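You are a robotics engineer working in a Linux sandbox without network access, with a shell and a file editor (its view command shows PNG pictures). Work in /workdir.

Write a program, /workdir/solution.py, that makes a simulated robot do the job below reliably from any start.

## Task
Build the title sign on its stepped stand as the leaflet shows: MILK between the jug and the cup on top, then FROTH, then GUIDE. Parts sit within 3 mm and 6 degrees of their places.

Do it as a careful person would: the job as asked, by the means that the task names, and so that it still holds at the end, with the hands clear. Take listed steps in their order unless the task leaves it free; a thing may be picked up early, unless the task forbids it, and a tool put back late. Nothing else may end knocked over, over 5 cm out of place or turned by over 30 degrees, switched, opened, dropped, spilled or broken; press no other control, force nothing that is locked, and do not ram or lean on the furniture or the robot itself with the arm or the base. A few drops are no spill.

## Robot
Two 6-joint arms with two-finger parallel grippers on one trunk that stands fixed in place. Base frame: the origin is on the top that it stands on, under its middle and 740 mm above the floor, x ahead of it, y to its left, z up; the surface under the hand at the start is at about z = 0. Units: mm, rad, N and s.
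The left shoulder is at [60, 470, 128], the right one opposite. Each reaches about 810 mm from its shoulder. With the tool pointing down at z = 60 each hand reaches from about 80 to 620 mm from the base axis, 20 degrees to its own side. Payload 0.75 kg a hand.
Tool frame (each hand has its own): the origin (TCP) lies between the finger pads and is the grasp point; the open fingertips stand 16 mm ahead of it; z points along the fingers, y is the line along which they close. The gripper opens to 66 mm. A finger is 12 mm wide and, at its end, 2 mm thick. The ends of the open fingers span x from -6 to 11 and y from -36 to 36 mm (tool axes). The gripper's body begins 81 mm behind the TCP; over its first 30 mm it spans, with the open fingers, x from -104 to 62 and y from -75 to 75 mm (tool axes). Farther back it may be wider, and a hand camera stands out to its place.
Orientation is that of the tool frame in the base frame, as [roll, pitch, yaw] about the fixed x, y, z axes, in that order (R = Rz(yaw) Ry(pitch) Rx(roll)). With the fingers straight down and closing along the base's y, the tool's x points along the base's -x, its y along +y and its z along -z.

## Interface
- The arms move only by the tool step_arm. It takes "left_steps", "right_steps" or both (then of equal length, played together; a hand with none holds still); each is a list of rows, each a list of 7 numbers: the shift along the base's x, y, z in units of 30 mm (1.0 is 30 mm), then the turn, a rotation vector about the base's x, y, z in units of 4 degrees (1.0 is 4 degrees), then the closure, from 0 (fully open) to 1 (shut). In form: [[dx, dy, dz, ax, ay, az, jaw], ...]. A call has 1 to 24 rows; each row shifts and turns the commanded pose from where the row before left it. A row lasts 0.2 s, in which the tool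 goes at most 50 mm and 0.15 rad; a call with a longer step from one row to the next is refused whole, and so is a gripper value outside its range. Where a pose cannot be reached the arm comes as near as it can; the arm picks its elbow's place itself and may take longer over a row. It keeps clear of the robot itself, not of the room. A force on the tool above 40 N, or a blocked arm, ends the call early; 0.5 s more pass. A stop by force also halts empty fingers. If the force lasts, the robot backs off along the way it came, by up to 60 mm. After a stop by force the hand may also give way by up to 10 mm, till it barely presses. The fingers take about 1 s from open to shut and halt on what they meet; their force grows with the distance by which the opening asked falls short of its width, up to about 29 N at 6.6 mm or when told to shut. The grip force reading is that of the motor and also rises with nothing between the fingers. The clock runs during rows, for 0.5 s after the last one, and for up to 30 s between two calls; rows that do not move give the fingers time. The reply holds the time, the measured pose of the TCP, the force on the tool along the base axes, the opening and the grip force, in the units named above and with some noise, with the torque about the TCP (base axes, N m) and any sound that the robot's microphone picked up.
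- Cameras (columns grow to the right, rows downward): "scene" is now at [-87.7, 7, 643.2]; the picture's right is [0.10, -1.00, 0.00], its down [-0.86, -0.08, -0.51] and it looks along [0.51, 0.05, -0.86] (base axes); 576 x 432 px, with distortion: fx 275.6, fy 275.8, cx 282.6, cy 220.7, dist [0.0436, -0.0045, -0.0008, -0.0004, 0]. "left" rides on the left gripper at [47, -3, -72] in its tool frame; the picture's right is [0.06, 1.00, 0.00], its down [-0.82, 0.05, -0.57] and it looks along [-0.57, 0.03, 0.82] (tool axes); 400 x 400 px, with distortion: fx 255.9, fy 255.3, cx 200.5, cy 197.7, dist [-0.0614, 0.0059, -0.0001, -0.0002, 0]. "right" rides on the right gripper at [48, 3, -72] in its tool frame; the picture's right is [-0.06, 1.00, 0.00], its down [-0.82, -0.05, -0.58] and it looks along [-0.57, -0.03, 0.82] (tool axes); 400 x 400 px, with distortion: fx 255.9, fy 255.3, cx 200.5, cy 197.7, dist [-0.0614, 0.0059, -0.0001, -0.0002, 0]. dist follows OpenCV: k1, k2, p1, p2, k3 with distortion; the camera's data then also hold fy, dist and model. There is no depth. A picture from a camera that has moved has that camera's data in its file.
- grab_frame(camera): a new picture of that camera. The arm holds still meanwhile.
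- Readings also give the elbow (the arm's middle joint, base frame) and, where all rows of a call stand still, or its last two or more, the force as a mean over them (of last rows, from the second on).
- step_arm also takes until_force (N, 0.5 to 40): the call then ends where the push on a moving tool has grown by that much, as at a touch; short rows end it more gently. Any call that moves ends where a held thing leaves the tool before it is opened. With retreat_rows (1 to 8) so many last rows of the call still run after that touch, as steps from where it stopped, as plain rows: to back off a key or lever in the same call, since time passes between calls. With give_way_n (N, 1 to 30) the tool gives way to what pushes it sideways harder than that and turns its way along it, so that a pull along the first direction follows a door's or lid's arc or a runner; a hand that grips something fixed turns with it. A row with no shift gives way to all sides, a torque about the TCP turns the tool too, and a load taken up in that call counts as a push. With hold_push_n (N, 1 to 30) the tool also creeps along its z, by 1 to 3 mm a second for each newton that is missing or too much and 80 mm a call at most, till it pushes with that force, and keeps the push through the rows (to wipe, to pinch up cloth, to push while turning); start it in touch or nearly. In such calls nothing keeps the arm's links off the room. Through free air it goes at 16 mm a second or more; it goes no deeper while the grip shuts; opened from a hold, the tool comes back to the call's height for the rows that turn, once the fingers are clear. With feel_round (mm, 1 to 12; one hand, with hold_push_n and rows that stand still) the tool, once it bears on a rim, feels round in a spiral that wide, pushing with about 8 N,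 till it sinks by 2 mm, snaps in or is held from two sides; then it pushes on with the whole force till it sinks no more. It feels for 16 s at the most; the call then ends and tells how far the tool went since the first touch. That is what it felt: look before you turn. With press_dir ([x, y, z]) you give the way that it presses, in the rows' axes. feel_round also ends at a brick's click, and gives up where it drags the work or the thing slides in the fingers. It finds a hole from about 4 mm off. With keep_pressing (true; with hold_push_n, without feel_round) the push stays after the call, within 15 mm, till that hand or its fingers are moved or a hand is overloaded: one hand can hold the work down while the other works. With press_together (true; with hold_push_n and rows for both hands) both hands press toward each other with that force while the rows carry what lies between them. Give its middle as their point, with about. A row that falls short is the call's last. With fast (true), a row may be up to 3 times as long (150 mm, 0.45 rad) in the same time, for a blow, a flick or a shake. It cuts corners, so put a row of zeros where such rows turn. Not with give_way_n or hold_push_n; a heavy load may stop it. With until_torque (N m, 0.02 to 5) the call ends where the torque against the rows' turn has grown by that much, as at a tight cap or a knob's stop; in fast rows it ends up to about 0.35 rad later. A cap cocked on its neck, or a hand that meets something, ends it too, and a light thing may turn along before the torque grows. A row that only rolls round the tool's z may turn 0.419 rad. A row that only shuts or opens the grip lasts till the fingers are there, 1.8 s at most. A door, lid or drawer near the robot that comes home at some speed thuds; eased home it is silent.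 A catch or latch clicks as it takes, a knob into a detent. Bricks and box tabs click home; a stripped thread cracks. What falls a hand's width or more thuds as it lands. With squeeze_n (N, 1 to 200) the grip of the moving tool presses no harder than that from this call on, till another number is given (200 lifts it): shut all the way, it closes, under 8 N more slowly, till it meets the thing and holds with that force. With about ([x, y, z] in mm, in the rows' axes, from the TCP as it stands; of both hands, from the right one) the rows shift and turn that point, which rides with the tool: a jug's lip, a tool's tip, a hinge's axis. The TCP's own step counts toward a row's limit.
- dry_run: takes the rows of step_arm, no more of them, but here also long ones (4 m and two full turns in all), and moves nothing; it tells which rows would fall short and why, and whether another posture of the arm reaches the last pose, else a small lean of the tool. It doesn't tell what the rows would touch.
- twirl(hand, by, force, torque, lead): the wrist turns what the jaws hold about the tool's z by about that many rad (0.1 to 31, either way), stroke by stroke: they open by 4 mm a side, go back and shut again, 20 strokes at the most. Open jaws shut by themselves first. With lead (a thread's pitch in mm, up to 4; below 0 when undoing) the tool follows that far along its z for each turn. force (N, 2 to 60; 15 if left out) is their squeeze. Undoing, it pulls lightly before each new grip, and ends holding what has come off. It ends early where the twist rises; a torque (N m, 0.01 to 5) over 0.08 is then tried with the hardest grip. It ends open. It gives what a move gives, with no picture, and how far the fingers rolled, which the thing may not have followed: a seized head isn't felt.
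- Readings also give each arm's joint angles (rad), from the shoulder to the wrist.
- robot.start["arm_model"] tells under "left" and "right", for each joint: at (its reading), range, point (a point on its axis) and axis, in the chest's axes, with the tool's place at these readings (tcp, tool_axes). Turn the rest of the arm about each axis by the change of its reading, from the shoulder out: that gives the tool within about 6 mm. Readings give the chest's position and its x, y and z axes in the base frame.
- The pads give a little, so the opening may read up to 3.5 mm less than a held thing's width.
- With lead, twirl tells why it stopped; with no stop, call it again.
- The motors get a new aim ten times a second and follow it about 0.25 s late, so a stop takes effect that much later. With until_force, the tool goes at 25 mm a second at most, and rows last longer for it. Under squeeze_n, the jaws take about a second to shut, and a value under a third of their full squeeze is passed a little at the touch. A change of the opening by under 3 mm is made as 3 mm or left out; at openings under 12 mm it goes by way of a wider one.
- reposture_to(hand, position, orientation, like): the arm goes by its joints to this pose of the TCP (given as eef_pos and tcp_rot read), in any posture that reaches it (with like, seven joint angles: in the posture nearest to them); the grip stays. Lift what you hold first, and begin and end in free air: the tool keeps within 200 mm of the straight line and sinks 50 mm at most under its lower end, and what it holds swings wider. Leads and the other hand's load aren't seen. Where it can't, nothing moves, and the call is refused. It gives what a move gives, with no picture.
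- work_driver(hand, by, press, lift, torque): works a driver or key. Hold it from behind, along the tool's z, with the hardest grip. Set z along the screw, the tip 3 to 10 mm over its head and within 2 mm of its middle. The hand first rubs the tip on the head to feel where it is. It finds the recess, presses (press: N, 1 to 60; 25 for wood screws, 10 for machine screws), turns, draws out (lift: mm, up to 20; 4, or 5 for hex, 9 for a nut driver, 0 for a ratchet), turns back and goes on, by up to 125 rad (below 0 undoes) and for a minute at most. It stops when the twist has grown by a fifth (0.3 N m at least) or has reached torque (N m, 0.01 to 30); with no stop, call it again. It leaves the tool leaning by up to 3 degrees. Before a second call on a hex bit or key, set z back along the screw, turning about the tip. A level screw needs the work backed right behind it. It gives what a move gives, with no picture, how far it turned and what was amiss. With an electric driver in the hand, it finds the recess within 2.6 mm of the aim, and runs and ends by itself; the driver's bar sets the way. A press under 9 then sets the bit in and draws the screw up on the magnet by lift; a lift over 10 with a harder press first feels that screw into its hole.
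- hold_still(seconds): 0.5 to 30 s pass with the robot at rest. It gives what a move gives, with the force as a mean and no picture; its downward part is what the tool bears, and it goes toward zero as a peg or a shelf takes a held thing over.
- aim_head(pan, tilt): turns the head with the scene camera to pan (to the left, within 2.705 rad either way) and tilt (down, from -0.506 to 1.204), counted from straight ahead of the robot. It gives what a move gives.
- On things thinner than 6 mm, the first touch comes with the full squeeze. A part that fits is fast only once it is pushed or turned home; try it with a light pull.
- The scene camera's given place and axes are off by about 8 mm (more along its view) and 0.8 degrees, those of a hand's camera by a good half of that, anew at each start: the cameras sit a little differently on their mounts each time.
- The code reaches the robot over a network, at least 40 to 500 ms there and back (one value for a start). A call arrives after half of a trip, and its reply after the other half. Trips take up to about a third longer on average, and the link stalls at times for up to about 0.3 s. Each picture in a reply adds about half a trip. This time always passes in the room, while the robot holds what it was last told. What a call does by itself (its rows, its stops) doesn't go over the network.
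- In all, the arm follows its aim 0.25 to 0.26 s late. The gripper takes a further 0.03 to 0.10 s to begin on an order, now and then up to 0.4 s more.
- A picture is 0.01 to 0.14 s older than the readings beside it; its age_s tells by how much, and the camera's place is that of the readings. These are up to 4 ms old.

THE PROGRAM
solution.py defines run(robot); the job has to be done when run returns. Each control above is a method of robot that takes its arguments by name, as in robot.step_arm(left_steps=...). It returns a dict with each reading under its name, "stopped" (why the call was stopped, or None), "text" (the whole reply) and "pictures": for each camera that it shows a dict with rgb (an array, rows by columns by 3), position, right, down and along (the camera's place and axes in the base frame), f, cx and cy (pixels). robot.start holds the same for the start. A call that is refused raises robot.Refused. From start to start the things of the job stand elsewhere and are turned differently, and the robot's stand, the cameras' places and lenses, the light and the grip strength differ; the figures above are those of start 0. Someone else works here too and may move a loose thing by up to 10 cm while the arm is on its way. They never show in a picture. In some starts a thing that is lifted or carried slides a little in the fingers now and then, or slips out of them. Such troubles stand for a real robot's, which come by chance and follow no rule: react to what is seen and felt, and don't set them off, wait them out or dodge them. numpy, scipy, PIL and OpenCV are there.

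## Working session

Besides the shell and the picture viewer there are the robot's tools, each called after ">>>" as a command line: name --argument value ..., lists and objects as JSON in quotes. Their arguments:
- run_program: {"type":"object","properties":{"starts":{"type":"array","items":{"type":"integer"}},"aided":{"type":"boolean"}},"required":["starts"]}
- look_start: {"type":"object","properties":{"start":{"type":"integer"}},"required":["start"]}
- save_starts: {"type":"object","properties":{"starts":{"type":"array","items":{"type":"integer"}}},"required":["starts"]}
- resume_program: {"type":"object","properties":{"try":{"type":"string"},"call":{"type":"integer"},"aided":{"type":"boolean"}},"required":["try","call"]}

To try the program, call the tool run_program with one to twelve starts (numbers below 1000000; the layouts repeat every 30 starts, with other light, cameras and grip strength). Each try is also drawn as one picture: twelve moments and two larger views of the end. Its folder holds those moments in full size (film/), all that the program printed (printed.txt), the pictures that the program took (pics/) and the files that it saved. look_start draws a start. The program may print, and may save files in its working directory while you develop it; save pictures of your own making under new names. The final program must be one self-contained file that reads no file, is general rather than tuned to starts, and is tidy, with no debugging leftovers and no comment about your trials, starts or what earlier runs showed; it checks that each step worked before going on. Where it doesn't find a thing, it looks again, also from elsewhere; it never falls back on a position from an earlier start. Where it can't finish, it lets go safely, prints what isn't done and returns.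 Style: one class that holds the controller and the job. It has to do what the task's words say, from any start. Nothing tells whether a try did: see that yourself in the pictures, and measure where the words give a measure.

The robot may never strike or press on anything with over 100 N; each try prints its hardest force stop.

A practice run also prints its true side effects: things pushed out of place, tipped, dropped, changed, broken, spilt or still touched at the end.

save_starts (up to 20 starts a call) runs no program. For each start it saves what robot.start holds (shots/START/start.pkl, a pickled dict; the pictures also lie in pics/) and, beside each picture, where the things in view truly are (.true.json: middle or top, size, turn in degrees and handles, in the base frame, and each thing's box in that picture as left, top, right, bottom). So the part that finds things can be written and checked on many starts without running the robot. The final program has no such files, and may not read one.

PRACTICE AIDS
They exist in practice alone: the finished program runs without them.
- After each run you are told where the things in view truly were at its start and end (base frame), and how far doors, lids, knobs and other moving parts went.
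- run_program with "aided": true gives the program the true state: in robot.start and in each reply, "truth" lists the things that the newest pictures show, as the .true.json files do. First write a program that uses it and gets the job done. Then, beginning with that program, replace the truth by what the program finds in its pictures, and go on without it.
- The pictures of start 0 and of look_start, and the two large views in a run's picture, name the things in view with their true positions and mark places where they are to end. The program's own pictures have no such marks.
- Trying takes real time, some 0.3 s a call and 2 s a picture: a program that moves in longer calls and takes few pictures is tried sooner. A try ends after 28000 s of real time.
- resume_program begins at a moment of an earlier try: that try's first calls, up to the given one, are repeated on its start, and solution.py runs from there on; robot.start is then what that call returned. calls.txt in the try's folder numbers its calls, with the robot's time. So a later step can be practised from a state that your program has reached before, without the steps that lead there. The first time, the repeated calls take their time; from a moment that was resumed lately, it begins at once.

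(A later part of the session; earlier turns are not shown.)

>>> run_program --starts '[5,17,20,29,16,40,54,58,61,38,53,43]' --aided true

```text
start 5: the program ran to its end; ended at 1604 s after 837 calls; force stops 0; side effects: none; picture: runs/022_start5/film.png
truly, at the start (base frame, mm): stepped sign stand middle [408.0, -101.0, 59.0], turned -97.0 degrees; five-slot rail middle [204.0, 136.0, 8.0], turned 160.0 degrees; letter g middle [453.0, 161.0, 37.0], turned -100.0 degrees; letter i middle [406.0, 216.0, 38.0], turned -100.0 degrees; letter d middle [478.0, 297.0, 38.0], turned -100.0 degrees; letter e middle [469.0, 251.0, 38.0], turned -100.0 degrees; five-slot rail middle [166.0, -107.0, 8.0], turned -94.0 degrees; letter f middle [461.0, 206.0, 38.0], turned -100.0 degrees; letter t middle [406.0, -306.0, 38.0], turned -94.0 degrees; letter h middle [423.0, 307.0, 38.0], turned -100.0 degrees; six-slot rail middle [263.0, -167.0, 8.0], turned -95.0 degrees; wooden jug picture middle [546.0, -393.0, 29.0], turned -38.0 degrees; letter i middle [414.0, 262.0, 38.0], turned -100.0 degrees; letter l middle [462.0, -309.0, 38.0], turned -94.0 degrees; letter k middle [398.0, 171.0, 38.0], turned -100.0 degrees; wooden cup picture middle [350.0, -316.0, 23.0], turned -67.0 degrees
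truly, at the end (base frame, mm): stepped sign stand middle [409.0, -101.0, 59.0], turned -97.0 degrees; five-slot rail middle [403.0, -100.0, 68.0], turned 84.0 degrees; letter g middle [361.0, -13.0, 47.0], turned -97.0 degrees; letter u middle [356.0, -53.0, 48.0], turned -96.0 degrees; letter i middle [458.0, -85.0, 140.0], turned -97.0 degrees; letter d middle [347.0, -135.0, 48.0], turned -96.0 degrees; letter e middle [342.0, -176.0, 48.0], turned -96.0 degrees; five-slot rail middle [351.0, -94.0, 22.0], turned -97.0 degrees; letter f middle [413.0, -19.0, 94.0], turned -96.0 degrees; letter r middle [408.0, -59.0, 94.0], turned -97.0 degrees; letter o middle [404.0, -100.0, 93.0], turned -96.0 degrees; letter t middle [398.0, -141.0, 94.0], turned -96.0 degrees; letter h middle [394.0, -181.0, 94.0], turned -97.0 degrees; six-slot rail middle [455.0, -106.0, 114.0], turned 83.0 degrees; wooden jug picture middle [467.0, -3.0, 140.0], turned -97.0 degrees; letter m middle [462.0, -44.0, 140.0], turned -97.0 degrees
The sign is built.
t 1603.6 calls 837 views 252 cpu 267

start 17: the program ran to its end; ended at 982 s after 480 calls; force stops 0; side effects: none; picture: runs/022_start17/film.png
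truly, at the start (base frame, mm): stepped sign stand middle [348.0, -33.0, 59.0], turned -95.0 degrees; five-slot rail middle [151.0, 245.0, 8.0], turned 145.0 degrees; letter g middle [414.0, 204.0, 37.0], turned -85.0 degrees; letter u middle [383.0, -329.0, 38.0], turned -86.0 degrees; letter i middle [354.0, 244.0, 38.0], turned -85.0 degrees; letter d middle [401.0, 341.0, 38.0], turned -85.0 degrees; letter e middle [405.0, 295.0, 38.0], turned -85.0 degrees; five-slot rail middle [60.0, -221.0, 8.0], turned -80.0 degrees; letter f middle [410.0, 249.0, 38.0], turned -85.0 degrees; letter r middle [413.0, -524.0, 29.0], turned -54.0 degrees; letter o middle [442.0, -371.0, 37.0], turned -86.0 degrees; letter t middle [380.0, -283.0, 38.0], turned -86.0 degrees; letter h middle [345.0, 336.0, 38.0], turned -85.0 degrees; six-slot rail middle [215.0, -43.0, 8.0], turned -89.0 degrees; wooden jug picture middle [204.0, -288.0, 29.0], turned 89.0 degrees; letter m middle [439.0, -326.0, 38.0], turned -86.0 degrees
truly, at the end (base frame, mm): stepped sign stand middle [348.0, -32.0, 59.0], turned -95.0 degrees; five-slot rail middle [342.0, -32.0, 68.0], turned 85.0 degrees; letter g middle [413.0, 204.0, 37.0], turned -85.0 degrees; letter u middle [383.0, -329.0, 38.0], turned -86.0 degrees; letter i middle [354.0, 244.0, 38.0], turned -85.0 degrees; letter d middle [401.0, 341.0, 38.0], turned -85.0 degrees; letter e middle [405.0, 295.0, 38.0], turned -85.0 degrees; five-slot rail middle [290.0, -27.0, 22.0], turned -95.0 degrees; letter f middle [409.0, 249.0, 38.0], turned -85.0 degrees; letter o middle [442.0, -372.0, 37.0], turned -86.0 degrees; letter t middle [380.0, -284.0, 38.0], turned -87.0 degrees; letter h middle [345.0, 336.0, 38.0], turned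 -85.0 degrees; six-slot rail middle [394.0, -37.0, 114.0], turned -95.0 degrees; wooden jug picture middle [404.0, 65.0, 140.0], turned -95.0 degrees; letter m middle [400.0, 25.0, 140.0], turned -96.0 degrees; letter i middle [396.0, -17.0, 140.0], turned -95.0 degrees
Not in place: cup, O, R, T, F, H, I, U, D, G, E
t 948.4 calls 480 views 137 cpu 420

start 20: the program ran to its end; ended at 1726 s after 970 calls; force stops 0; side effects: none; picture: runs/022_start20/film.png
truly, at the start (base frame, mm): stepped sign stand middle [344.0, -121.0, 59.0], turned -86.0 degrees; five-slot rail middle [139.0, 211.0, 8.0], turned -68.0 degrees; letter g middle [359.0, 71.0, 37.0], turned -102.0 degrees; letter u middle [342.0, -384.0, 38.0], turned -83.0 degrees; letter i middle [315.0, 128.0, 38.0], turned -102.0 degrees; letter d middle [389.0, 206.0, 38.0], turned -102.0 degrees; letter e middle [379.0, 161.0, 38.0], turned -102.0 degrees; five-slot rail middle [211.0, -445.0, 8.0], turned 91.0 degrees; letter f middle [369.0, 116.0, 38.0], turned -102.0 degrees; letter r middle [356.0, -589.0, 29.0], turned -35.0 degrees; letter o middle [403.0, -423.0, 37.0], turned -83.0 degrees; letter t middle [336.0, -339.0, 38.0], turned -83.0 degrees; letter h middle [334.0, 218.0, 38.0], turned -102.0 degrees; six-slot rail middle [194.0, -129.0, 8.0], turned -83.0 degrees; wooden jug picture middle [48.0, -195.0, 29.0], turned -176.0 degrees; letter m middle [397.0, -377.0, 38.0], turned -83.0 degrees
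truly, at the end (base frame, mm): stepped sign stand middle [345.0, -121.0, 59.0], turned -86.0 degrees; five-slot rail middle [289.0, -125.0, 22.0], turned -86.0 degrees; letter g middle [284.0, -42.0, 47.0], turned -86.0 degrees; letter u middle [286.0, -83.0, 48.0], turned -86.0 degrees; letter i middle [390.0, -97.0, 140.0], turned -86.0 degrees; letter d middle [292.0, -165.0, 48.0], turned -86.0 degrees; letter e middle [294.0, -206.0, 48.0], turned -86.0 degrees; five-slot rail middle [340.0, -122.0, 68.0], turned -86.0 degrees; letter f middle [335.0, -40.0, 94.0], turned -86.0 degrees; letter r middle [337.0, -80.0, 94.0], turned -86.0 degrees; letter o middle [340.0, -121.0, 93.0], turned -86.0 degrees; letter t middle [343.0, -162.0, 94.0], turned -86.0 degrees; letter h middle [346.0, -203.0, 94.0], turned -86.0 degrees; six-slot rail middle [392.0, -118.0, 114.0], turned -86.0 degrees; wooden jug picture middle [385.0, -16.0, 140.0], turned -86.0 degrees; letter m middle [388.0, -57.0, 140.0], turned -86.0 degrees
The sign is built.
t 1726.2 calls 970 views 284 cpu 424

start 29: the program ran to its end; ended at 1565 s after 703 calls; force stops 0; side effects: none; picture: runs/022_start29/film.png
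truly, at the start (base frame, mm): stepped sign stand middle [377.0, 14.0, 59.0], turned -116.0 degrees; five-slot rail middle [147.0, 185.0, 8.0], turned -107.0 degrees; letter g middle [378.0, 257.0, 37.0], turned -63.0 degrees; letter u middle [412.0, -246.0, 38.0], turned -83.0 degrees; letter i middle [307.0, 273.0, 38.0], turned -63.0 degrees; letter d middle [316.0, 380.0, 38.0], turned -63.0 degrees; letter e middle [336.0, 339.0, 38.0], turned -63.0 degrees; five-slot rail middle [189.0, -134.0, 8.0], turned -85.0 degrees; letter f middle [357.0, 298.0, 38.0], turned -63.0 degrees; letter r middle [479.0, -331.0, 38.0], turned -83.0 degrees; letter o middle [473.0, -285.0, 37.0], turned -83.0 degrees; letter t middle [407.0, -201.0, 38.0], turned -83.0 degrees; letter h middle [265.0, 355.0, 38.0], turned -63.0 degrees; six-slot rail middle [93.0, -151.0, 8.0], turned -96.0 degrees; wooden jug picture middle [532.0, -436.0, 29.0], turned 6.0 degrees; letter m middle [468.0, -240.0, 38.0], turned -83.0 degrees
truly, at the end (base frame, mm): stepped sign stand middle [377.0, 14.0, 59.0], turned -115.0 degrees; five-slot rail middle [344.0, 34.0, 28.0], turned -114.0 degrees; letter g middle [377.0, 257.0, 37.0], turned -63.0 degrees; letter u middle [412.0, -246.0, 38.0], turned -83.0 degrees; letter i middle [428.0, 12.0, 140.0], turned -115.0 degrees; letter d middle [315.0, 380.0, 38.0], turned -63.0 degrees; letter e middle [336.0, 339.0, 38.0], turned -63.0 degrees; five-slot rail middle [373.0, 16.0, 68.0], turned 65.0 degrees; letter f middle [408.0, 90.0, 94.0], turned -115.0 degrees; letter r middle [390.0, 53.0, 94.0], turned -115.0 degrees; letter o middle [372.0, 15.0, 93.0], turned -114.0 degrees; letter t middle [355.0, -21.0, 94.0], turned -115.0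 degrees; letter h middle [338.0, -59.0, 94.0], turned -114.0 degrees; six-slot rail middle [420.0, -6.0, 114.0], turned -116.0 degrees; wooden jug picture middle [464.0, 86.0, 140.0], turned -115.0 degrees; letter m middle [446.0, 49.0, 140.0], turned -116.0 degrees
Not in place: rail5, I, U, D, G, E
t 1564.8 calls 703 views 218 cpu 317

start 16: the program ran to its end; ended at 1665 s after 789 calls; force stops 0; side effects: none; picture: runs/022_start16/film.png
truly, at the start (base frame, mm): stepped sign stand middle [388.0, -93.0, 59.0], turned -90.0 degrees; five-slot rail middle [131.0, 148.0, 8.0], turned 16.0 degrees; letter g middle [453.0, 114.0, 37.0], turned -112.0 degrees; letter u middle [390.0, -333.0, 38.0], turned -93.0 degrees; letter i middle [419.0, 178.0, 38.0], turned -112.0 degrees; letter d middle [506.0, 242.0, 38.0], turned -112.0 degrees; letter e middle [488.0, 199.0, 38.0], turned -112.0 degrees; five-slot rail middle [96.0, -195.0, 8.0], turned 108.0 degrees; letter f middle [471.0, 156.0, 38.0], turned -112.0 degrees; letter r middle [442.0, -427.0, 38.0], turned -93.0 degrees; letter o middle [444.0, -381.0, 37.0], turned -93.0 degrees; letter t middle [392.0, -287.0, 38.0], turned -93.0 degrees; letter h middle [454.0, 263.0, 38.0], turned -112.0 degrees; six-slot rail middle [235.0, -83.0, 8.0], turned -82.0 degrees; wooden jug picture middle [239.0, -254.0, 29.0], turned 18.0 degrees; letter m middle [446.0, -335.0, 38.0], turned -93.0 degrees
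truly, at the end (base frame, mm): stepped sign stand middle [388.0, -93.0, 59.0], turned -90.0 degrees; five-slot rail middle [383.0, -93.0, 68.0], turned 90.0 degrees; letter g middle [331.0, -12.0, 47.0], turned -90.0 degrees; letter u middle [331.0, -52.0, 48.0], turned -90.0 degrees; letter i middle [435.0, -72.0, 140.0], turned -90.0 degrees; letter d middle [331.0, -135.0, 48.0], turned -91.0 degrees; letter e middle [331.0, -176.0, 48.0], turned -90.0 degrees; five-slot rail middle [331.0, -93.0, 22.0], turned 90.0 degrees; letter f middle [383.0, -11.0, 94.0], turned -90.0 degrees; letter r middle [384.0, -52.0, 94.0], turned -90.0 degrees; letter o middle [383.0, -93.0, 93.0], turned -90.0 degrees; letter t middle [383.0, -134.0, 94.0], turned -88.0 degrees; letter h middle [383.0, -175.0, 94.0], turned -89.0 degrees; six-slot rail middle [435.0, -92.0, 114.0], turned -90.0 degrees; wooden jug picture middle [435.0, 10.0, 140.0], turned -90.0 degrees; letter m middle [435.0, -31.0, 140.0], turned -90.0 degrees
The sign is built.
t 1664.8 calls 789 views 234 cpu 259

start 40: the program ran to its end; ended at 1801 s after 774 calls; force stops 0; side effects: none; picture: runs/022_start40/film.png
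truly, at the start (base frame, mm): stepped sign stand middle [308.0, 14.0, 59.0], turned -93.0 degrees; five-slot rail middle [125.0, 105.0, 8.0], turned 92.0 degrees; letter g middle [331.0, 255.0, 37.0], turned -79.0 degrees; letter u middle [318.0, -230.0, 38.0], turned -96.0 degrees; letter i middle [267.0, 289.0, 38.0], turned -79.0 degrees; letter d middle [304.0, 390.0, 38.0], turned -79.0 degrees; letter e middle [313.0, 345.0, 38.0], turned -79.0 degrees; five-slot rail middle [108.0, -288.0, 8.0], turned 162.0 degrees; letter f middle [322.0, 300.0, 38.0], turned -79.0 degrees; letter r middle [426.0, -425.0, 29.0], turned 111.0 degrees; letter o middle [369.0, -281.0, 37.0], turned -96.0 degrees; letter t middle [322.0, -184.0, 38.0], turned -96.0 degrees; letter h middle [249.0, 379.0, 38.0], turned -79.0 degrees; six-slot rail middle [184.0, 63.0, 8.0], turned -94.0 degrees; wooden jug picture middle [96.0, -103.0, 29.0], turned 53.0 degrees; letter m middle [373.0, -235.0, 38.0], turned -96.0 degrees
truly, at the end (base frame, mm): stepped sign stand middle [308.0, 15.0, 59.0], turned -93.0 degrees; five-slot rail middle [186.0, 42.0, 24.0], turned 77.0 degrees; letter g middle [255.0, 99.0, 47.0], turned -93.0 degrees; letter u middle [253.0, 59.0, 48.0], turned -93.0 degrees; letter i middle [213.0, 17.0, 12.0], turned 160.0 degrees; letter d middle [248.0, -24.0, 48.0], turned -93.0 degrees; letter e middle [246.0, -65.0, 48.0], turned -92.0 degrees; five-slot rail middle [250.0, 17.0, 22.0], turned -93.0 degrees; letter f middle [322.0, 300.0, 38.0], turned -78.0 degrees; letter r middle [426.0, -425.0, 29.0], turned 111.0 degrees; letter o middle [369.0, -281.0, 37.0], turned -96.0 degrees; letter t middle [322.0, -184.0, 38.0], turned -96.0 degrees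; letter h middle [249.0, 379.0, 38.0], turned -79.0 degrees; six-slot rail middle [180.0, 63.0, 8.0], turned -92.0 degrees; wooden jug picture middle [96.0, -103.0, 29.0], turned 53.0 degrees; letter m middle [373.0, -235.0, 38.0], turned -96.0 degrees
Not in place: rail5, rail6, I, L, M, K, jug, cup, O, R, T, F, H
t 1800.5 calls 774 views 239 cpu 503

start 54: the program ran to its end; ended at 1624 s after 1152 calls; force stops 0; side effects: none; picture: runs/022_start54/film.png
truly, at the start (base frame, mm): stepped sign stand middle [257.0, 57.0, 59.0], turned -94.0 degrees; five-slot rail middle [111.0, 123.0, 8.0], turned 85.0 degrees; letter g middle [354.0, 314.0, 37.0], turned -63.0 degrees; letter u middle [226.0, -182.0, 38.0], turned -92.0 degrees; letter i middle [283.0, 330.0, 38.0], turned -63.0 degrees; letter d middle [291.0, 437.0, 38.0], turned -63.0 degrees; letter e middle [312.0, 396.0, 38.0], turned -63.0 degrees; five-slot rail middle [34.0, -203.0, 8.0], turned 63.0 degrees; letter f middle [333.0, 355.0, 38.0], turned -63.0 degrees; letter r middle [292.0, -356.0, 6.0], turned 3.0 degrees; letter o middle [280.0, -230.0, 37.0], turned -92.0 degrees; letter t middle [227.0, -136.0, 38.0], turned -92.0 degrees; letter h middle [241.0, 412.0, 38.0], turned -63.0 degrees; six-slot rail middle [-28.0, 231.0, 8.0], turned 94.0 degrees; wooden jug picture middle [375.0, -283.0, 29.0], turned -7.0 degrees; letter m middle [282.0, -184.0, 38.0], turned -92.0 degrees
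truly, at the end (base frame, mm): stepped sign stand middle [259.0, 69.0, 59.0], turned -98.0 degrees; five-slot rail middle [202.0, 76.0, 22.0], turned 82.0 degrees; letter g middle [214.0, 157.0, 47.0], turned -98.0 degrees; letter u middle [208.0, 117.0, 48.0], turned -98.0 degrees; letter i middle [202.0, 76.0, 48.0], turned -98.0 degrees; letter d middle [197.0, 35.0, 48.0], turned -98.0 degrees; letter e middle [191.0, -5.0, 48.0], turned -98.0 degrees; five-slot rail middle [253.0, 70.0, 68.0], turned 82.0 degrees; letter f middle [264.0, 151.0, 94.0], turned -98.0 degrees; letter r middle [259.0, 111.0, 94.0], turned -98.0 degrees; letter o middle [253.0, 70.0, 93.0], turned -98.0 degrees; letter t middle [248.0, 29.0, 94.0], turned -98.0 degrees; letter h middle [242.0, -12.0, 94.0], turned -98.0 degrees; six-slot rail middle [305.0, 63.0, 114.0], turned 82.0 degrees; wooden jug picture middle [318.0, 164.0, 140.0], turned -98.0 degrees; letter m middle [313.0, 124.0, 140.0], turned -98.0 degrees
The sign is built.
t 1623.6 calls 1152 views 267 cpu 300

start 58: the program ran to its end; ended at 1575 s after 841 calls; force stops 0; side effects: none; picture: runs/022_start58/film.png
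truly, at the start (base frame, mm): stepped sign stand middle [416.0, 5.0, 59.0], turned -92.0 degrees; five-slot rail middle [145.0, 175.0, 8.0], turned -94.0 degrees; letter g middle [465.0, 280.0, 37.0], turned -56.0 degrees; letter u middle [408.0, -254.0, 38.0], turned -93.0 degrees; letter i middle [393.0, 287.0, 38.0], turned -56.0 degrees; letter d middle [389.0, 394.0, 38.0], turned -56.0 degrees; letter e middle [414.0, 356.0, 38.0], turned -56.0 degrees; five-slot rail middle [200.0, -182.0, 8.0], turned -102.0 degrees; letter f middle [440.0, 318.0, 38.0], turned -56.0 degrees; letter r middle [457.0, -435.0, 29.0], turned -107.0 degrees; letter o middle [462.0, -303.0, 37.0], turned -93.0 degrees; letter t middle [411.0, -208.0, 38.0], turned -93.0 degrees; letter h middle [342.0, 363.0, 38.0], turned -56.0 degrees; six-slot rail middle [280.0, -4.0, 8.0], turned -88.0 degrees; wooden jug picture middle [308.0, -315.0, 29.0], turned 78.0 degrees; letter m middle [464.0, -257.0, 38.0], turned -93.0 degrees
truly, at the end (base frame, mm): stepped sign stand middle [417.0, 4.0, 59.0], turned -92.0 degrees; five-slot rail middle [360.0, 6.0, 22.0], turned 88.0 degrees; letter g middle [363.0, 88.0, 47.0], turned -92.0 degrees; letter u middle [361.0, 47.0, 48.0], turned -92.0 degrees; letter i middle [360.0, 6.0, 48.0], turned -91.0 degrees; letter d middle [358.0, -35.0, 48.0], turned -92.0 degrees; letter e middle [357.0, -76.0, 48.0], turned -92.0 degrees; five-slot rail middle [412.0, 3.0, 68.0], turned 88.0 degrees; letter f middle [414.0, 85.0, 94.0], turned -92.0 degrees; letter r middle [413.0, 44.0, 94.0], turned -91.0 degrees; letter o middle [411.0, 4.0, 93.0], turned -92.0 degrees; letter t middle [411.0, -37.0, 94.0], turned -92.0 degrees; letter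 h middle [409.0, -79.0, 94.0], turned -92.0 degrees; six-slot rail middle [464.0, 2.0, 114.0], turned -92.0 degrees; wooden jug picture middle [468.0, 104.0, 140.0], turned -92.0 degrees; letter m middle [466.0, 63.0, 140.0], turned -92.0 degrees
The sign is built.
t 1574.8 calls 841 views 252 cpu 313

start 61: the program ran to its end; ended at 169 s after 44 calls; force stops 0; side effects: none; picture: runs/022_start61/film.png
truly, at the start (base frame, mm): stepped sign stand middle [427.0, -98.0, 59.0], turned -92.0 degrees; five-slot rail middle [215.0, 70.0, 8.0], turned -90.0 degrees; letter g middle [384.0, 149.0, 37.0], turned -94.0 degrees; letter u middle [392.0, -345.0, 38.0], turned -86.0 degrees; letter i middle [331.0, 199.0, 38.0], turned -94.0 degrees; letter d middle [394.0, 287.0, 38.0], turned -94.0 degrees; letter e middle [390.0, 241.0, 38.0], turned -94.0 degrees; five-slot rail middle [117.0, -104.0, 8.0], turned -101.0 degrees; letter f middle [387.0, 195.0, 38.0], turned -94.0 degrees; letter r middle [412.0, -508.0, 29.0], turned -136.0 degrees; letter o middle [451.0, -387.0, 37.0], turned -86.0 degrees; letter t middle [389.0, -299.0, 38.0], turned -86.0 degrees; letter h middle [338.0, 291.0, 38.0], turned -94.0 degrees; six-slot rail middle [296.0, -124.0, 8.0], turned -93.0 degrees; wooden jug picture middle [244.0, -264.0, 29.0], turned 104.0 degrees; letter m middle [448.0, -341.0, 38.0], turned -86.0 degrees
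truly, at the end (base frame, mm): stepped sign stand middle [427.0, -98.0, 59.0], turned -92.0 degrees; five-slot rail middle [215.0, 70.0, 8.0], turned -90.0 degrees; letter g middle [384.0, 149.0, 37.0], turned -94.0 degrees; letter u middle [392.0, -345.0, 38.0], turned -86.0 degrees; letter i middle [331.0, 199.0, 38.0], turned -94.0 degrees; letter d middle [394.0, 287.0, 38.0], turned -94.0 degrees; letter e middle [390.0, 241.0, 38.0], turned -94.0 degrees; five-slot rail middle [117.0, -104.0, 8.0], turned -101.0 degrees; letter f middle [387.0, 195.0, 38.0], turned -94.0 degrees; letter r middle [412.0, -508.0, 29.0], turned -136.0 degrees; letter o middle [451.0, -387.0, 37.0], turned -86.0 degrees; letter t middle [389.0, -299.0, 38.0], turned -86.0 degrees; letter h middle [338.0, 291.0, 38.0], turned -94.0 degrees; six-slot rail middle [296.0, -124.0, 8.0], turned -93.0 degrees; wooden jug picture middle [244.0, -264.0, 29.0], turned 104.0 degrees; letter m middle [448.0, -341.0, 38.0], turned -86.0 degrees
Not in place: rail5, rail5, rail6, I, L, M, K, jug, cup, O, R, T, F, H, I, U, D, G, E
t 168.9 calls 44 views 21 cpu 127

start 38: the program ran to its end; ended at 2192 s after 1057 calls; force stops 0; side effects: none; picture: runs/022_start38/film.png
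truly, at the start (base frame, mm): stepped sign stand middle [417.0, -103.0, 59.0], turned -89.0 degrees; five-slot rail middle [127.0, -213.0, 8.0], turned -92.0 degrees; letter g middle [484.0, 173.0, 37.0], turned -68.0 degrees; letter u middle [387.0, -342.0, 38.0], turned -90.0 degrees; letter i middle [415.0, 194.0, 38.0], turned -68.0 degrees; letter d middle [431.0, 301.0, 38.0], turned -68.0 degrees; letter e middle [449.0, 258.0, 38.0], turned -68.0 degrees; five-slot rail middle [227.0, -174.0, 8.0], turned -91.0 degrees; letter f middle [466.0, 216.0, 38.0], turned -68.0 degrees; letter o middle [443.0, -388.0, 37.0], turned -90.0 degrees; letter t middle [387.0, -296.0, 38.0], turned -90.0 degrees; letter h middle [379.0, 279.0, 38.0], turned -68.0 degrees; six-slot rail middle [286.0, -129.0, 8.0], turned -92.0 degrees; wooden jug picture middle [315.0, -378.0, 29.0], turned -7.0 degrees; letter m middle [443.0, -342.0, 38.0], turned -90.0 degrees; letter i middle [397.0, 237.0, 38.0], turned -68.0 degrees
truly, at the end (base frame, mm): stepped sign stand middle [418.0, -102.0, 59.0], turned -89.0 degrees; five-slot rail middle [361.0, -103.0, 22.0], turned -89.0 degrees; letter g middle [359.0, -22.0, 47.0], turned -89.0 degrees; letter u middle [360.0, -63.0, 48.0], turned -89.0 degrees; letter i middle [360.0, -104.0, 48.0], turned -89.0 degrees; letter d middle [362.0, -145.0, 48.0], turned -89.0 degrees; letter e middle [362.0, -185.0, 48.0], turned -89.0 degrees; five-slot rail middle [413.0, -102.0, 68.0], turned -89.0 degrees; letter f middle [412.0, -20.0, 94.0], turned -88.0 degrees; letter r middle [413.0, -61.0, 94.0], turned -88.0 degrees; letter o middle [413.0, -101.0, 93.0], turned -89.0 degrees; letter t middle [414.0, -143.0, 94.0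], turned -89.0 degrees; letter h middle [415.0, -183.0, 94.0], turned -89.0 degrees; six-slot rail middle [465.0, -101.0, 114.0], turned 91.0 degrees; wooden jug picture middle [463.0, 1.0, 140.0], turned -89.0 degrees; letter m middle [464.0, -40.0, 140.0], turned -89.0 degrees
The sign is built.
t 2191.5 calls 1057 views 352 cpu 577

start 53: the program ran to its end; ended at 1401 s after 639 calls; force stops 0; side effects: none; picture: runs/022_start53/film.png
truly, at the start (base frame, mm): stepped sign stand middle [396.0, -79.0, 59.0], turned -84.0 degrees; five-slot rail middle [116.0, -158.0, 8.0], turned 70.0 degrees; letter g middle [361.0, 124.0, 37.0], turned -119.0 degrees; letter u middle [437.0, -318.0, 38.0], turned -98.0 degrees; letter i middle [334.0, 191.0, 38.0], turned -119.0 degrees; letter d middle [428.0, 245.0, 38.0], turned -119.0 degrees; letter e middle [406.0, 204.0, 38.0], turned -119.0 degrees; five-slot rail middle [217.0, -228.0, 8.0], turned -93.0 degrees; letter f middle [384.0, 164.0, 38.0], turned -119.0 degrees; letter o middle [486.0, -371.0, 37.0], turned -98.0 degrees; letter t middle [443.0, -273.0, 38.0], turned -98.0 degrees; letter h middle [379.0, 272.0, 38.0], turned -119.0 degrees; six-slot rail middle [275.0, -90.0, 8.0], turned -90.0 degrees; wooden jug picture middle [627.0, -408.0, 29.0], turned 92.0 degrees; letter m middle [492.0, -326.0, 38.0], turned -98.0 degrees; letter i middle [357.0, 232.0, 38.0], turned -119.0 degrees
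truly, at the end (base frame, mm): stepped sign stand middle [396.0, -79.0, 59.0], turned -84.0 degrees; five-slot rail middle [126.0, -165.0, 14.0], turned 67.0 degrees; letter g middle [332.0, -3.0, 47.0], turned -84.0 degrees; letter u middle [336.0, -44.0, 48.0], turned -85.0 degrees; letter i middle [340.0, -84.0, 48.0], turned -84.0 degrees; letter d middle [344.0, -124.0, 48.0], turned -84.0 degrees; letter e middle [348.0, -165.0, 48.0], turned -84.0 degrees; five-slot rail middle [340.0, -84.0, 22.0], turned -84.0 degrees; letter f middle [383.0, 165.0, 38.0], turned -118.0 degrees; letter r middle [426.0, -483.0, 6.0], turned 133.0 degrees; letter o middle [486.0, -372.0, 37.0], turned -98.0 degrees; letter t middle [443.0, -273.0, 38.0], turned -98.0 degrees; letter h middle [378.0, 272.0, 38.0], turned -119.0 degrees; six-slot rail middle [443.0, -74.0, 114.0], turned -85.0 degrees; wooden jug picture middle [433.0, 28.0, 140.0], turned -84.0 degrees; letter m middle [437.0, -13.0, 140.0], turned -85.0 degrees
Not in place: rail5, O, R, T, F, H
t 1401.4 calls 639 views 212 cpu 366

start 43: the program ran to its end; ended at 2454 s after 880 calls; force stops 0; side effects: none; picture: runs/022_start43/film.png
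truly, at the start (base frame, mm): stepped sign stand middle [419.0, -91.0, 59.0], turned -86.0 degrees; five-slot rail middle [129.0, 50.0, 8.0], turned -83.0 degrees; letter g middle [484.0, 150.0, 37.0], turned -129.0 degrees; letter u middle [387.0, -342.0, 38.0], turned -90.0 degrees; letter i middle [469.0, 221.0, 38.0], turned -129.0 degrees; letter d middle [570.0, 257.0, 38.0], turned -129.0 degrees; letter e middle [542.0, 221.0, 38.0], turned -129.0 degrees; five-slot rail middle [242.0, -463.0, 8.0], turned -92.0 degrees; letter f middle [513.0, 186.0, 38.0], turned -129.0 degrees; letter r middle [443.0, -434.0, 38.0], turned -90.0 degrees; letter o middle [443.0, -388.0, 37.0], turned -90.0 degrees; letter t middle [387.0, -296.0, 38.0], turned -90.0 degrees; letter h middle [527.0, 292.0, 38.0], turned -129.0 degrees; six-slot rail middle [283.0, -63.0, 8.0], turned -83.0 degrees; wooden jug picture middle [531.0, -329.0, 29.0], turned -112.0 degrees; letter m middle [443.0, -342.0, 38.0], turned -90.0 degrees
truly, at the end (base frame, mm): stepped sign stand middle [420.0, -90.0, 59.0], turned -86.0 degrees; five-slot rail middle [363.0, -94.0, 22.0], turned -86.0 degrees; letter g middle [357.0, -12.0, 47.0], turned -86.0 degrees; letter u middle [360.0, -53.0, 48.0], turned -87.0 degrees; letter i middle [471.0, 220.0, 38.0], turned -131.0 degrees; letter d middle [365.0, -135.0, 48.0], turned -85.0 degrees; letter e middle [368.0, -176.0, 48.0], turned -86.0 degrees; five-slot rail middle [416.0, -91.0, 68.0], turned 94.0 degrees; letter f middle [410.0, -9.0, 94.0], turned -85.0 degrees; letter r middle [413.0, -50.0, 94.0], turned -86.0 degrees; letter o middle [415.0, -91.0, 93.0], turned -86.0 degrees; letter t middle [418.0, -131.0, 94.0],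 turned -86.0 degrees; letter h middle [421.0, -172.0, 94.0], turned -86.0 degrees; six-slot rail middle [467.0, -87.0, 114.0], turned -86.0 degrees; wooden jug picture middle [531.0, -329.0, 29.0], turned -112.0 degrees; letter m middle [441.0, -342.0, 38.0], turned -90.0 degrees
Not in place: rail6, I, L, M, K, jug, cup
t 2454.1 calls 880 views 275 cpu 892
```

```bash
cd /workdir && python st.py '022_*' '!|STOP|OFF' | cut -c1-200; cut -c1-170 runs/022_start61/log.txt | head -30
```

```text
== 022_start16
c48 v18 rail5 r f1/0: !INJECTED rail5 (330 -87 109 y-89 t5)@22 !the part slipped out of the fingers@22
c286 v83 K l SPOT f-1/0: !INJECTED K (214 -1 32 y-0 t0)@87 !something is in the way of the@87 ?held.48@91
c311 v91 K l SPOT f-1/0: ?held.41@92 -4 -7 ?K.14@93 !the K did not stay as it@93
c428 v130 O r f1/0: !INJECTED O (444 -379 50 y-92 t0)@132 !the part slipped out of the fingers@132
c747 v218 E l f-1/38: 5 0 =.84 !sign is built.@233 !1664.8 calls 789 views 234 cpu 259@233
== 022_start17
c118 v36 rail5 l f-1/0: !INJECTED rail5 (299 0 161 y-83 t3)@39 !the part slipped out of the fingers@39
c332 v98 cup r f-1/0: !INJECTED cup (273 -426 48 y50 t0)@100 !the part slipped out of the fingers@100
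c396 v124 cup r SPOT f0/45: !something is in the way of the@125
c408 v128 cup r SPOT f0/45: !something is in the way of the@129
c421 v132 cup r SPOT f0/45: !something is in the way of the@133
c433 v136 cup r SPOT f0/45: !the arm fell short@136 !the arm fell short@136
c437 v136 O r f1/10: !the arm fell short@136 !the arm fell short@136 !the arm fell short@136 !the arm fell short@136 !the arm fell short@136 !the arm fell short@136
c456 v136 R r SPOT f1/0: !the arm fell short@136 !the arm fell short@136 !no clear way@136 !no clear way@136 !no clear way@136 !no clear way@136
c462 v136 T r f1/0: !no clear way@136 !no clear way@136 !no clear way@136 !no clear way@136 !no clear way@136 !no clear way@136
c462 v136 F l f-1/10: !no clear way@136 !no clear way@136 !no clear way@136 !no clear way@136 !no clear way@136 !no clear way@136
c462 v136 H l f-1/30: !no clear way@136 !no clear way@136 !no clear way@136 !no clear way@136 !no clear way@136 !no clear way@136
c462 v136 I l f-1/10: !no clear way@136 !no clear way@136 !no clear way@136 !no clear way@136 !no clear way@136 !no clear way@136
c462 v136 U r f1/10: !no clear way@136 !no clear way@136 !no clear way@136 !no clear way@136 !no clear way@136 !no clear way@136
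c462 v136 D l f-1/10: !no clear way@136 !no clear way@136 !no clear way@136 !no clear way@136 !no clear way@136 !no clear way@136
c462 v136 G l f-1/0: !no clear way@136 !no clear way@136 !no clear way@136 !no clear way@136 !no clear way@136 !no clear way@136
c462 v136 E l f-1/30: !no clear way@136 !no clear way@136 !no clear way@136 !no clear way@136 !no clear way@136 !no clear way@136 !no clear way@136 !no clear way@136
c480 v136 cup r SPOT f0/45: !no clear way@136 !no clear way@136 !no clear way@136 !no clear way@136 !no clear way@136 !no clear way@136
c480 v136 O r f-1/0: !no clear way@136 !no clear way@136 !no clear way@136 !no clear way@136 !no clear way@136 !no clear way@136
c480 v136 R r SPOT f-1/20: !no clear way@136 !no clear way@136 !no clear way@136 !no clear way@136 !no clear way@136 !no clear way@136
c480 v136 T r f-1/0: !no clear way@136 !no clear way@136 !no clear way@136 !no clear way@136 !no clear way@136 !no clear way@136
c480 v136 F l f1/0: !no clear way@136 !no clear way@136 !no clear way@136 !no clear way@136 !no clear way@136 !no clear way@136
c480 v136 H l f-1/30: !no clear way@136 !no clear way@136 !no clear way@136 !no clear way@136 !no clear way@136 !no clear way@136
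c480 v136 I l f1/0: !no clear way@136 !no clear way@136 !no clear way@136 !no clear way@136 !no clear way@136 !no clear way@136
c480 v136 U r f-1/0: !no clear way@136 !no clear way@136 !no clear way@136 !no clear way@136 !no clear way@136 !no clear way@136
c480 v136 D l f1/10: !no clear way@136 !no clear way@136 !no clear way@136 !no clear way@136 !no clear way@136 !no clear way@136
c480 v136 G l f1/0: !no clear way@136 !no clear way@136 !no clear way@136 !no clear way@136 !no clear way@136 !no clear way@136
c480 v136 E l f-1/20: !no clear way@136 !no clear way@136 !no clear way@136 !no clear way@136 !no clear way@136 !no clear way@136 !no clear way@136 !no clear way@136 !no clear way@136 !no clear way@13
== 022_start20
c153 v36 rail6 r f1/0: ?ra.06@37 !the rail6 is not where it was@37
c163 v40 rail6 r f-1/0: !INJECTED rail6 (394 -117 142 y-86 t0)@43 !the part slipped out of the fingers@43
c239 v62 L r f-1/0: !INJECTED L (371 -165 197 y-86 t7)@66 !the part slipped out of the fingers@66
c290 v80 L r SPOT f0/105: !the fingers did not close on the@82
c307 v85 L l SPOT f0/105: !the fingers did not close on the@87
c329 v90 L r SPOT f0/105: !the fingers did not close on the@92
c348 v95 L l SPOT f0/105: !the fingers did not close on the@97
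c367 v100 L r SPOT f0/105: !the fingers did not close on the@102
c708 v203 G l f-1/10: ?held.48@207 !INJECTED G (279 -25 99 y-86 t7)@207 !the part slipped out of the fingers@207
c785 v228 E r f1/38: 5 1 o1 =.87 !noplan L@243 !the fingers did not close on the@245 !noplan L@248 !the fingers did not close on the@250 !noplan L@253 !the fingers did not close on the@255
c925 v268 L r f1/10: 6 1 =.81 !sign is built.@283 !1726.2 calls 970 views 284 cpu 424@283
== 022_start29
c48 v18 rail5 l f-1/0: !INJECTED rail5 (329 36 133 y-115 t4)@21 !the part slipped out of the fingers@21 ?ra.37@26
c74 v26 rail5 r f1/0: !something is in the way of the@32
c100 v36 rail5 r f1/0: !something is in the way of the@39
c116 v43 rail5 r f1/0: !something is in the way of the@46
c148 v52 rail5 r f-1/0: !something is in the way of the@58
c177 v62 rail5 r f-1/0: !something is in the way of the@65
c479 v144 R r f1/20: !INJECTED R (392 55 193 y-116 t9)@148 !the part slipped out of the fingers@148
c644 v195 H l f-1/30: 5 -0 =.90 !noplan rail5@210 !in place: rail5, I, U, D, G,@217 !1564.8 calls 703 views 218 cpu 317@217
== 022_start38
c61 v23 rail5 r f1/0: !INJECTED rail5 (328 -117 137 y-89 t3)@26 !the part slipped out of the fingers@26
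c84 v29 rail5 r f1/0: 6 o2 1 =.89 !the rail5 cannot be found@40 !the rail5 cannot be found@46 !the rail5 cannot be found@52 !the rail5 cannot be found@58 !the rail5 cannot be found@64 !the rail5 canno
c178 v70 rail6 r f1/10: ?ra.20@71 !the rail6 is not where it was@71 !the rail6 cannot be found@77 !the rail6 cannot be found@83 !the rail6 cannot be found@89 !the rail6 cannot be found@95 !the rail6 c
c298 v119 D l f-1/38: !INJECTED D (404 160 156 y-78 t4)@122 !the part slipped out of the fingers@122
c499 v178 rail5 r f1/0: ?ra.07@179 !the rail5 is not where it was@179 ?ra.00@183 ?ra.04@184
c816 v277 T r f1/0: !INJECTED T (388 -297 50 y-91 t0)@279 !the part slipped out of the fingers@279
c859 v292 T r SPOT f1/45: 0 ?T.02@297 !the T did not stay as it@297
c1011 v336 H r f1/10: 6 1 =.75 !sign is built.@351 !2191.5 calls 1057 views 352 cpu 577@351
== 022_start40
c134 v31 rail5 l f-1/0: !INJECTED rail5 (218 35 140 y-91 t3)@34 !the part slipped out of the fingers@34
c214 v37 rail5 r f1/0: ?ra.06@38 !the rail5 is not where it was@38
c254 v49 rail5 r f1/0: ?ra.01@50 !the rail5 is not where it was@50
c264 v53 rail5 l f-1/0: ?ra.29@54 !the rail5 is not where it was@54
c274 v57 rail5 l f1/0: ?ra.05@58 !the rail5 is not where it was@58
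c284 v61 rail5 l f-1/10: ?ra.30@62 !the rail5 is not where it was@62
c294 v65 rail5 l f1/10: ?ra.09@66 !the rail5 is not where it was@66
c304 v69 rail5 r f1/10: ?ra.03@70 !the rail5 is not where it was@70
c306 v70 rail6 l f-1/10: ?ra.23@71 !the rail6 is not where it was@71
c317 v74 rail6 r f1/0: ?ra.39@75 !the rail6 is not where it was@75 ?ra.11@79 ?ra.05@80 ?ra.38@84 ?ra.11@85 !the rail6 cannot be found@85 ?ra.06@90
c371 v95 rail6 l f1/0: ?ra.32@96 !the rail6 is not where it was@96
c387 v101 rail6 r f1/10: ?ra.33@102 !the rail6 is not where it was@102 ?ra.37@106 ?ra.12@107
c416 v112 rail6 l f1/0: ?ra.31@113 !the rail6 is not where it was@113
c418 v113 I l f-1/0: !INJECTED I (252 16 145 y-94 t7)@117 !the part slipped out of the fingers@117 ?ra.02@122
c593 v169 rail5 l f-1/0: ?ra.30@170 !the rail5 is not where it was@170
c604 v173 rail5 r f1/0: ?ra.03@174 !the rail5 is not where it was@174
c614 v177 rail5 l f1/0: ?ra.03@178 !the rail5 is not where it was@178
c624 v181 rail5 r f1/0: ?ra.03@182 !the rail5 is not where it was@182
c634 v185 rail5 l f-1/0: ?ra.33@186 !the rail5 is not where it was@186
c644 v189 rail5 l f1/0: ?ra.05@190 !the rail5 is not where it was@190
c647 v190 rail6 l f-1/10: ?ra.32@191 !the rail6 is not where it was@191
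c658 v194 rail6 r f1/10: ?ra.33@195 !the rail6 is not where it was@195
c674 v200 rail6 l f1/10: ?ra.13@201 !the rail6 is not where it was@201 ?ra.45@206 ?ra.51@210 ?ra.03@211 !the rail6 cannot be found@211 ?ra.52@215 ?ra.05@216 ?ra.47@220 ?ra.07@221 !the rail6 cannot be 
== 022_start43
c145 v34 rail6 r f1/10: !INJECTED rail6 (466 -90 140 y-86 t1)@38 !the part slipped out of the fingers@38 ?ra.48@42 ?ra.34@43 ?ra.48@47 ?ra.34@48 !the rail6 cannot be found@48 ?ra.47@52 ?ra.33@53 ?ra.4
c296 v88 O r f1/0: !INJECTED O (442 -390 58 y-90 t0)@90 !the part slipped out of the fingers@90 ?ra.46@94 ?ra.37@95
c406 v120 T r f1/0: !INJECTED T (385 -298 42 y-91 t0)@122 !the part slipped out of the fingers@122 ?ra.48@126 ?ra.34@127
c670 v197 E r f-1/10: 3 -0 =.91 ?ra.48@216 ?ra.34@217 !the rail6 cannot be found@217 ?ra.46@221 ?ra.34@222 ?ra.48@226 ?ra.34@227 !the rail6 cannot be found@227 ?ra.47@231 ?ra.34@232 ?ra.47@236 ?ra.33@
== 022_start5
c135 v45 rail6 r f1/0: !INJECTED rail6 (405 -101 148 y120 t0)@48 !the part slipped out of the fingers@48
c255 v78 M r f1/30: !INJECTED M (461 -356 63 y-94 t0)@80 !the part slipped out of the fingers@80
c410 v124 O r f1/0: !INJECTED O (457 -401 65 y-94 t0)@126 !the part slipped out of the fingers@126
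c439 v133 O r f-1/10: ?held.52@137 4 0 =.88 !noplan R@141 -1 0 -0
c791 v236 E r f-1/0: 4 1 =.88 !sign is built.@251 !1603.6 calls 837 views 252 cpu 267@251
== 022_start53
c54 v22 rail5 r f1/0: STOP62 !the part slipped out of the fingers@24 ?ra.41@29
c75 v29 rail5 r f-1/0: ?st.50@34 7 o3 o2 1 =.82 !noplan rail5@42
c117 v42 rail6 r f1/10: !INJECTED rail6 (444 -73 146 y-84 t1)@46 !the part slipped out of the fingers@46
c195 v65 L r SPOT f0/15: !the fingers did not close on the@67
c215 v70 L r SPOT f0/30: !the fingers did not close on the@72
c427 v136 D l f-1/30: !INJECTED D (427 247 59 y-119 t0)@138 !the part slipped out of the fingers@138
c533 v172 E l f-1/38: !INJECTED E (347 -167 66 y-85 t7)@176 !the part slipped out of the fingers@176
c579 v189 E r f-1/38: 11 o11 o6 0 =.83 !noplan rail5@204 !in place: rail5, O, R, T, F,@211 !1401.4 calls 639 views 212 cpu 366@211
== 022_start54
c88 v32 rail5 r f1/0: !INJECTED rail5 (251 58 130 y-94 t4)@36 !the part slipped out of the fingers@36
c116 v41 rail5 l f-1/0: ?held.50@45 8 o7 o7 o6 o6 o6 7 8 o7 o8 o7 o7 o8 9 8 o7 o8 o6 o7 o7 8 10 o9 o8 o8 o8 o8 8 !the rail does not go over its@58
c367 v103 K l f-1/10: !INJECTED K (303 289 64 y-64 t0)@105 !the part slipped out of the fingers@105
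c880 v200 U r f1/20: !INJECTED U (238 50 214 y-95 t5)@203 !the part slipped out of the fingers@203
c1108 v251 E l f-1/10: 4 1 =.82 !sign is built.@266 !1623.6 calls 1152 views 267 cpu 300@266
== 022_start58
c82 v29 rail5 r f1/0: !INJECTED rail5 (345 -6 135 y118 t4)@32 !the part slipped out of the fingers@32
c578 v172 U r f1/20: !INJECTED U (407 -255 56 y-93 t0)@174 !the part slipped out of the fingers@174
c731 v216 E l f-1/20: !INJECTED E (412 355 66 y-57 t0)@218 !the part slipped out of the fingers@218
c791 v236 E r f-1/0: 4 1 =.88 !sign is built.@251 !1574.8 calls 841 views 252 cpu 313@251
== 022_start61
 !the leaflet is not in sight@2 !the leaflet is not in sight@5 !the leaflet is not in sight@8 !the leaflet is not in sight@11 !the leaflet is not in sight@14 !no place to look from@20 !in place: rail5
     + stand (707 -198 -0 y-98 t0)
     + rail6 (293 -116 0 y-94 t0)
     + rail5 (113 -96 -0 y-102 t0)
     + rail5 (212 77 -0 y-90 t0)
  view 1 h head_survey c6 t21 sc 0.78 [ 3.8 -2.4  1.5 -0.1  0.1 -0.2] low:
  view 2 h head_survey c8 t29 sc 0.75 [ 2.3  0.   1.2  0.1 -0.1  0.1] low: stand 0.48/342
PRINT Setback: the leaflet is not in sight
  view 3 h head_survey c10 t38 sc 0.76 [ 0.1 -0.2  0.3 -0.  -0.   0. ] low:
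  view 4 h head_survey c12 t45 sc 0.78 [ 0.6  0.  -0.1 -0.   0.   0. ] low:
  view 5 h head_survey c14 t53 sc 0.81 [ 1.5 -0.4  0.2  0.  -0.1  0.1] low:
PRINT Setback: the leaflet is not in sight
  view 6 h head_survey c16 t62 sc 0.75 [ 0.2 -0.1  0.3 -0.  -0.  -0. ] low:
  view 7 h head_survey c18 t70 sc 0.78 [-1.  -0.5  0.7 -0.1  0.1 -0. ] low: stand 0.50/263
  view 8 h head_survey c20 t78 sc 0.76 [-0.3  0.3 -0.2  0.  -0.   0. ] low:
PRINT Setback: the leaflet is not in sight
  view 9 h head_survey c22 t86 sc 0.74 [-0.1  0.2 -0.2 -0.   0.   0. ] low: stand 0.47/247
  view 10 h head_survey c24 t94 sc 0.78 [ 0.2 -0.2  0.1 -0.   0.  -0. ] low:
  view 11 h head_survey c26 t101 sc 0.76 [ 0.  -0.1  0.4  0.  -0.   0. ] low: stand 0.49/341
PRINT Setback: the leaflet is not in sight
  view 12 h head_survey c28 t109 sc 0.76 [-0.1  0.1  0.   0.  -0.   0. ] low:
  view 13 h head_survey c30 t116 sc 0.79 [ 0.3  0.2 -0.2  0.  -0.  -0. ] low:
  view 14 h head_survey c32 t123 sc 0.81 [ 0.8 -0.2  0.3  0.  -0.1  0.1] low:
PRINT Setback: the leaflet is not in sight
  view 15 h head_survey c34 t132 sc 0.76 [ 0.2 -0.   0.1 -0.  -0.  -0. ] low:
     + leaflet (856 -194 -0 y-89 t0)
  view 16 h head_survey c36 t140 sc 0.66 [-0.5 -0.5  0.6 -0.1  0.1 -0. ] low: leaflet 0.20/218
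  view 17 h head_survey c38 t148 sc 0.61 [-0.4  0.4 -0.2  0.   0.   0. ] low: leaflet 0.21/282
  view 18 h head_survey c40 t155 sc 0.69 [-0.2  0.5 -0.4  0.   0.   0. ] low: leaflet 0.38/160
  view 19 h head_survey c42 t162 sc 0.66 [ 0.2 -0.1  0.  -0.   0.   0. ] low: leaflet 0.25/218
  view 20 h head_survey c44 t169 sc 0.64 [ 0.  -0.1  0.5  0.  -0.   0. ] low: leaflet 0.23/264
```

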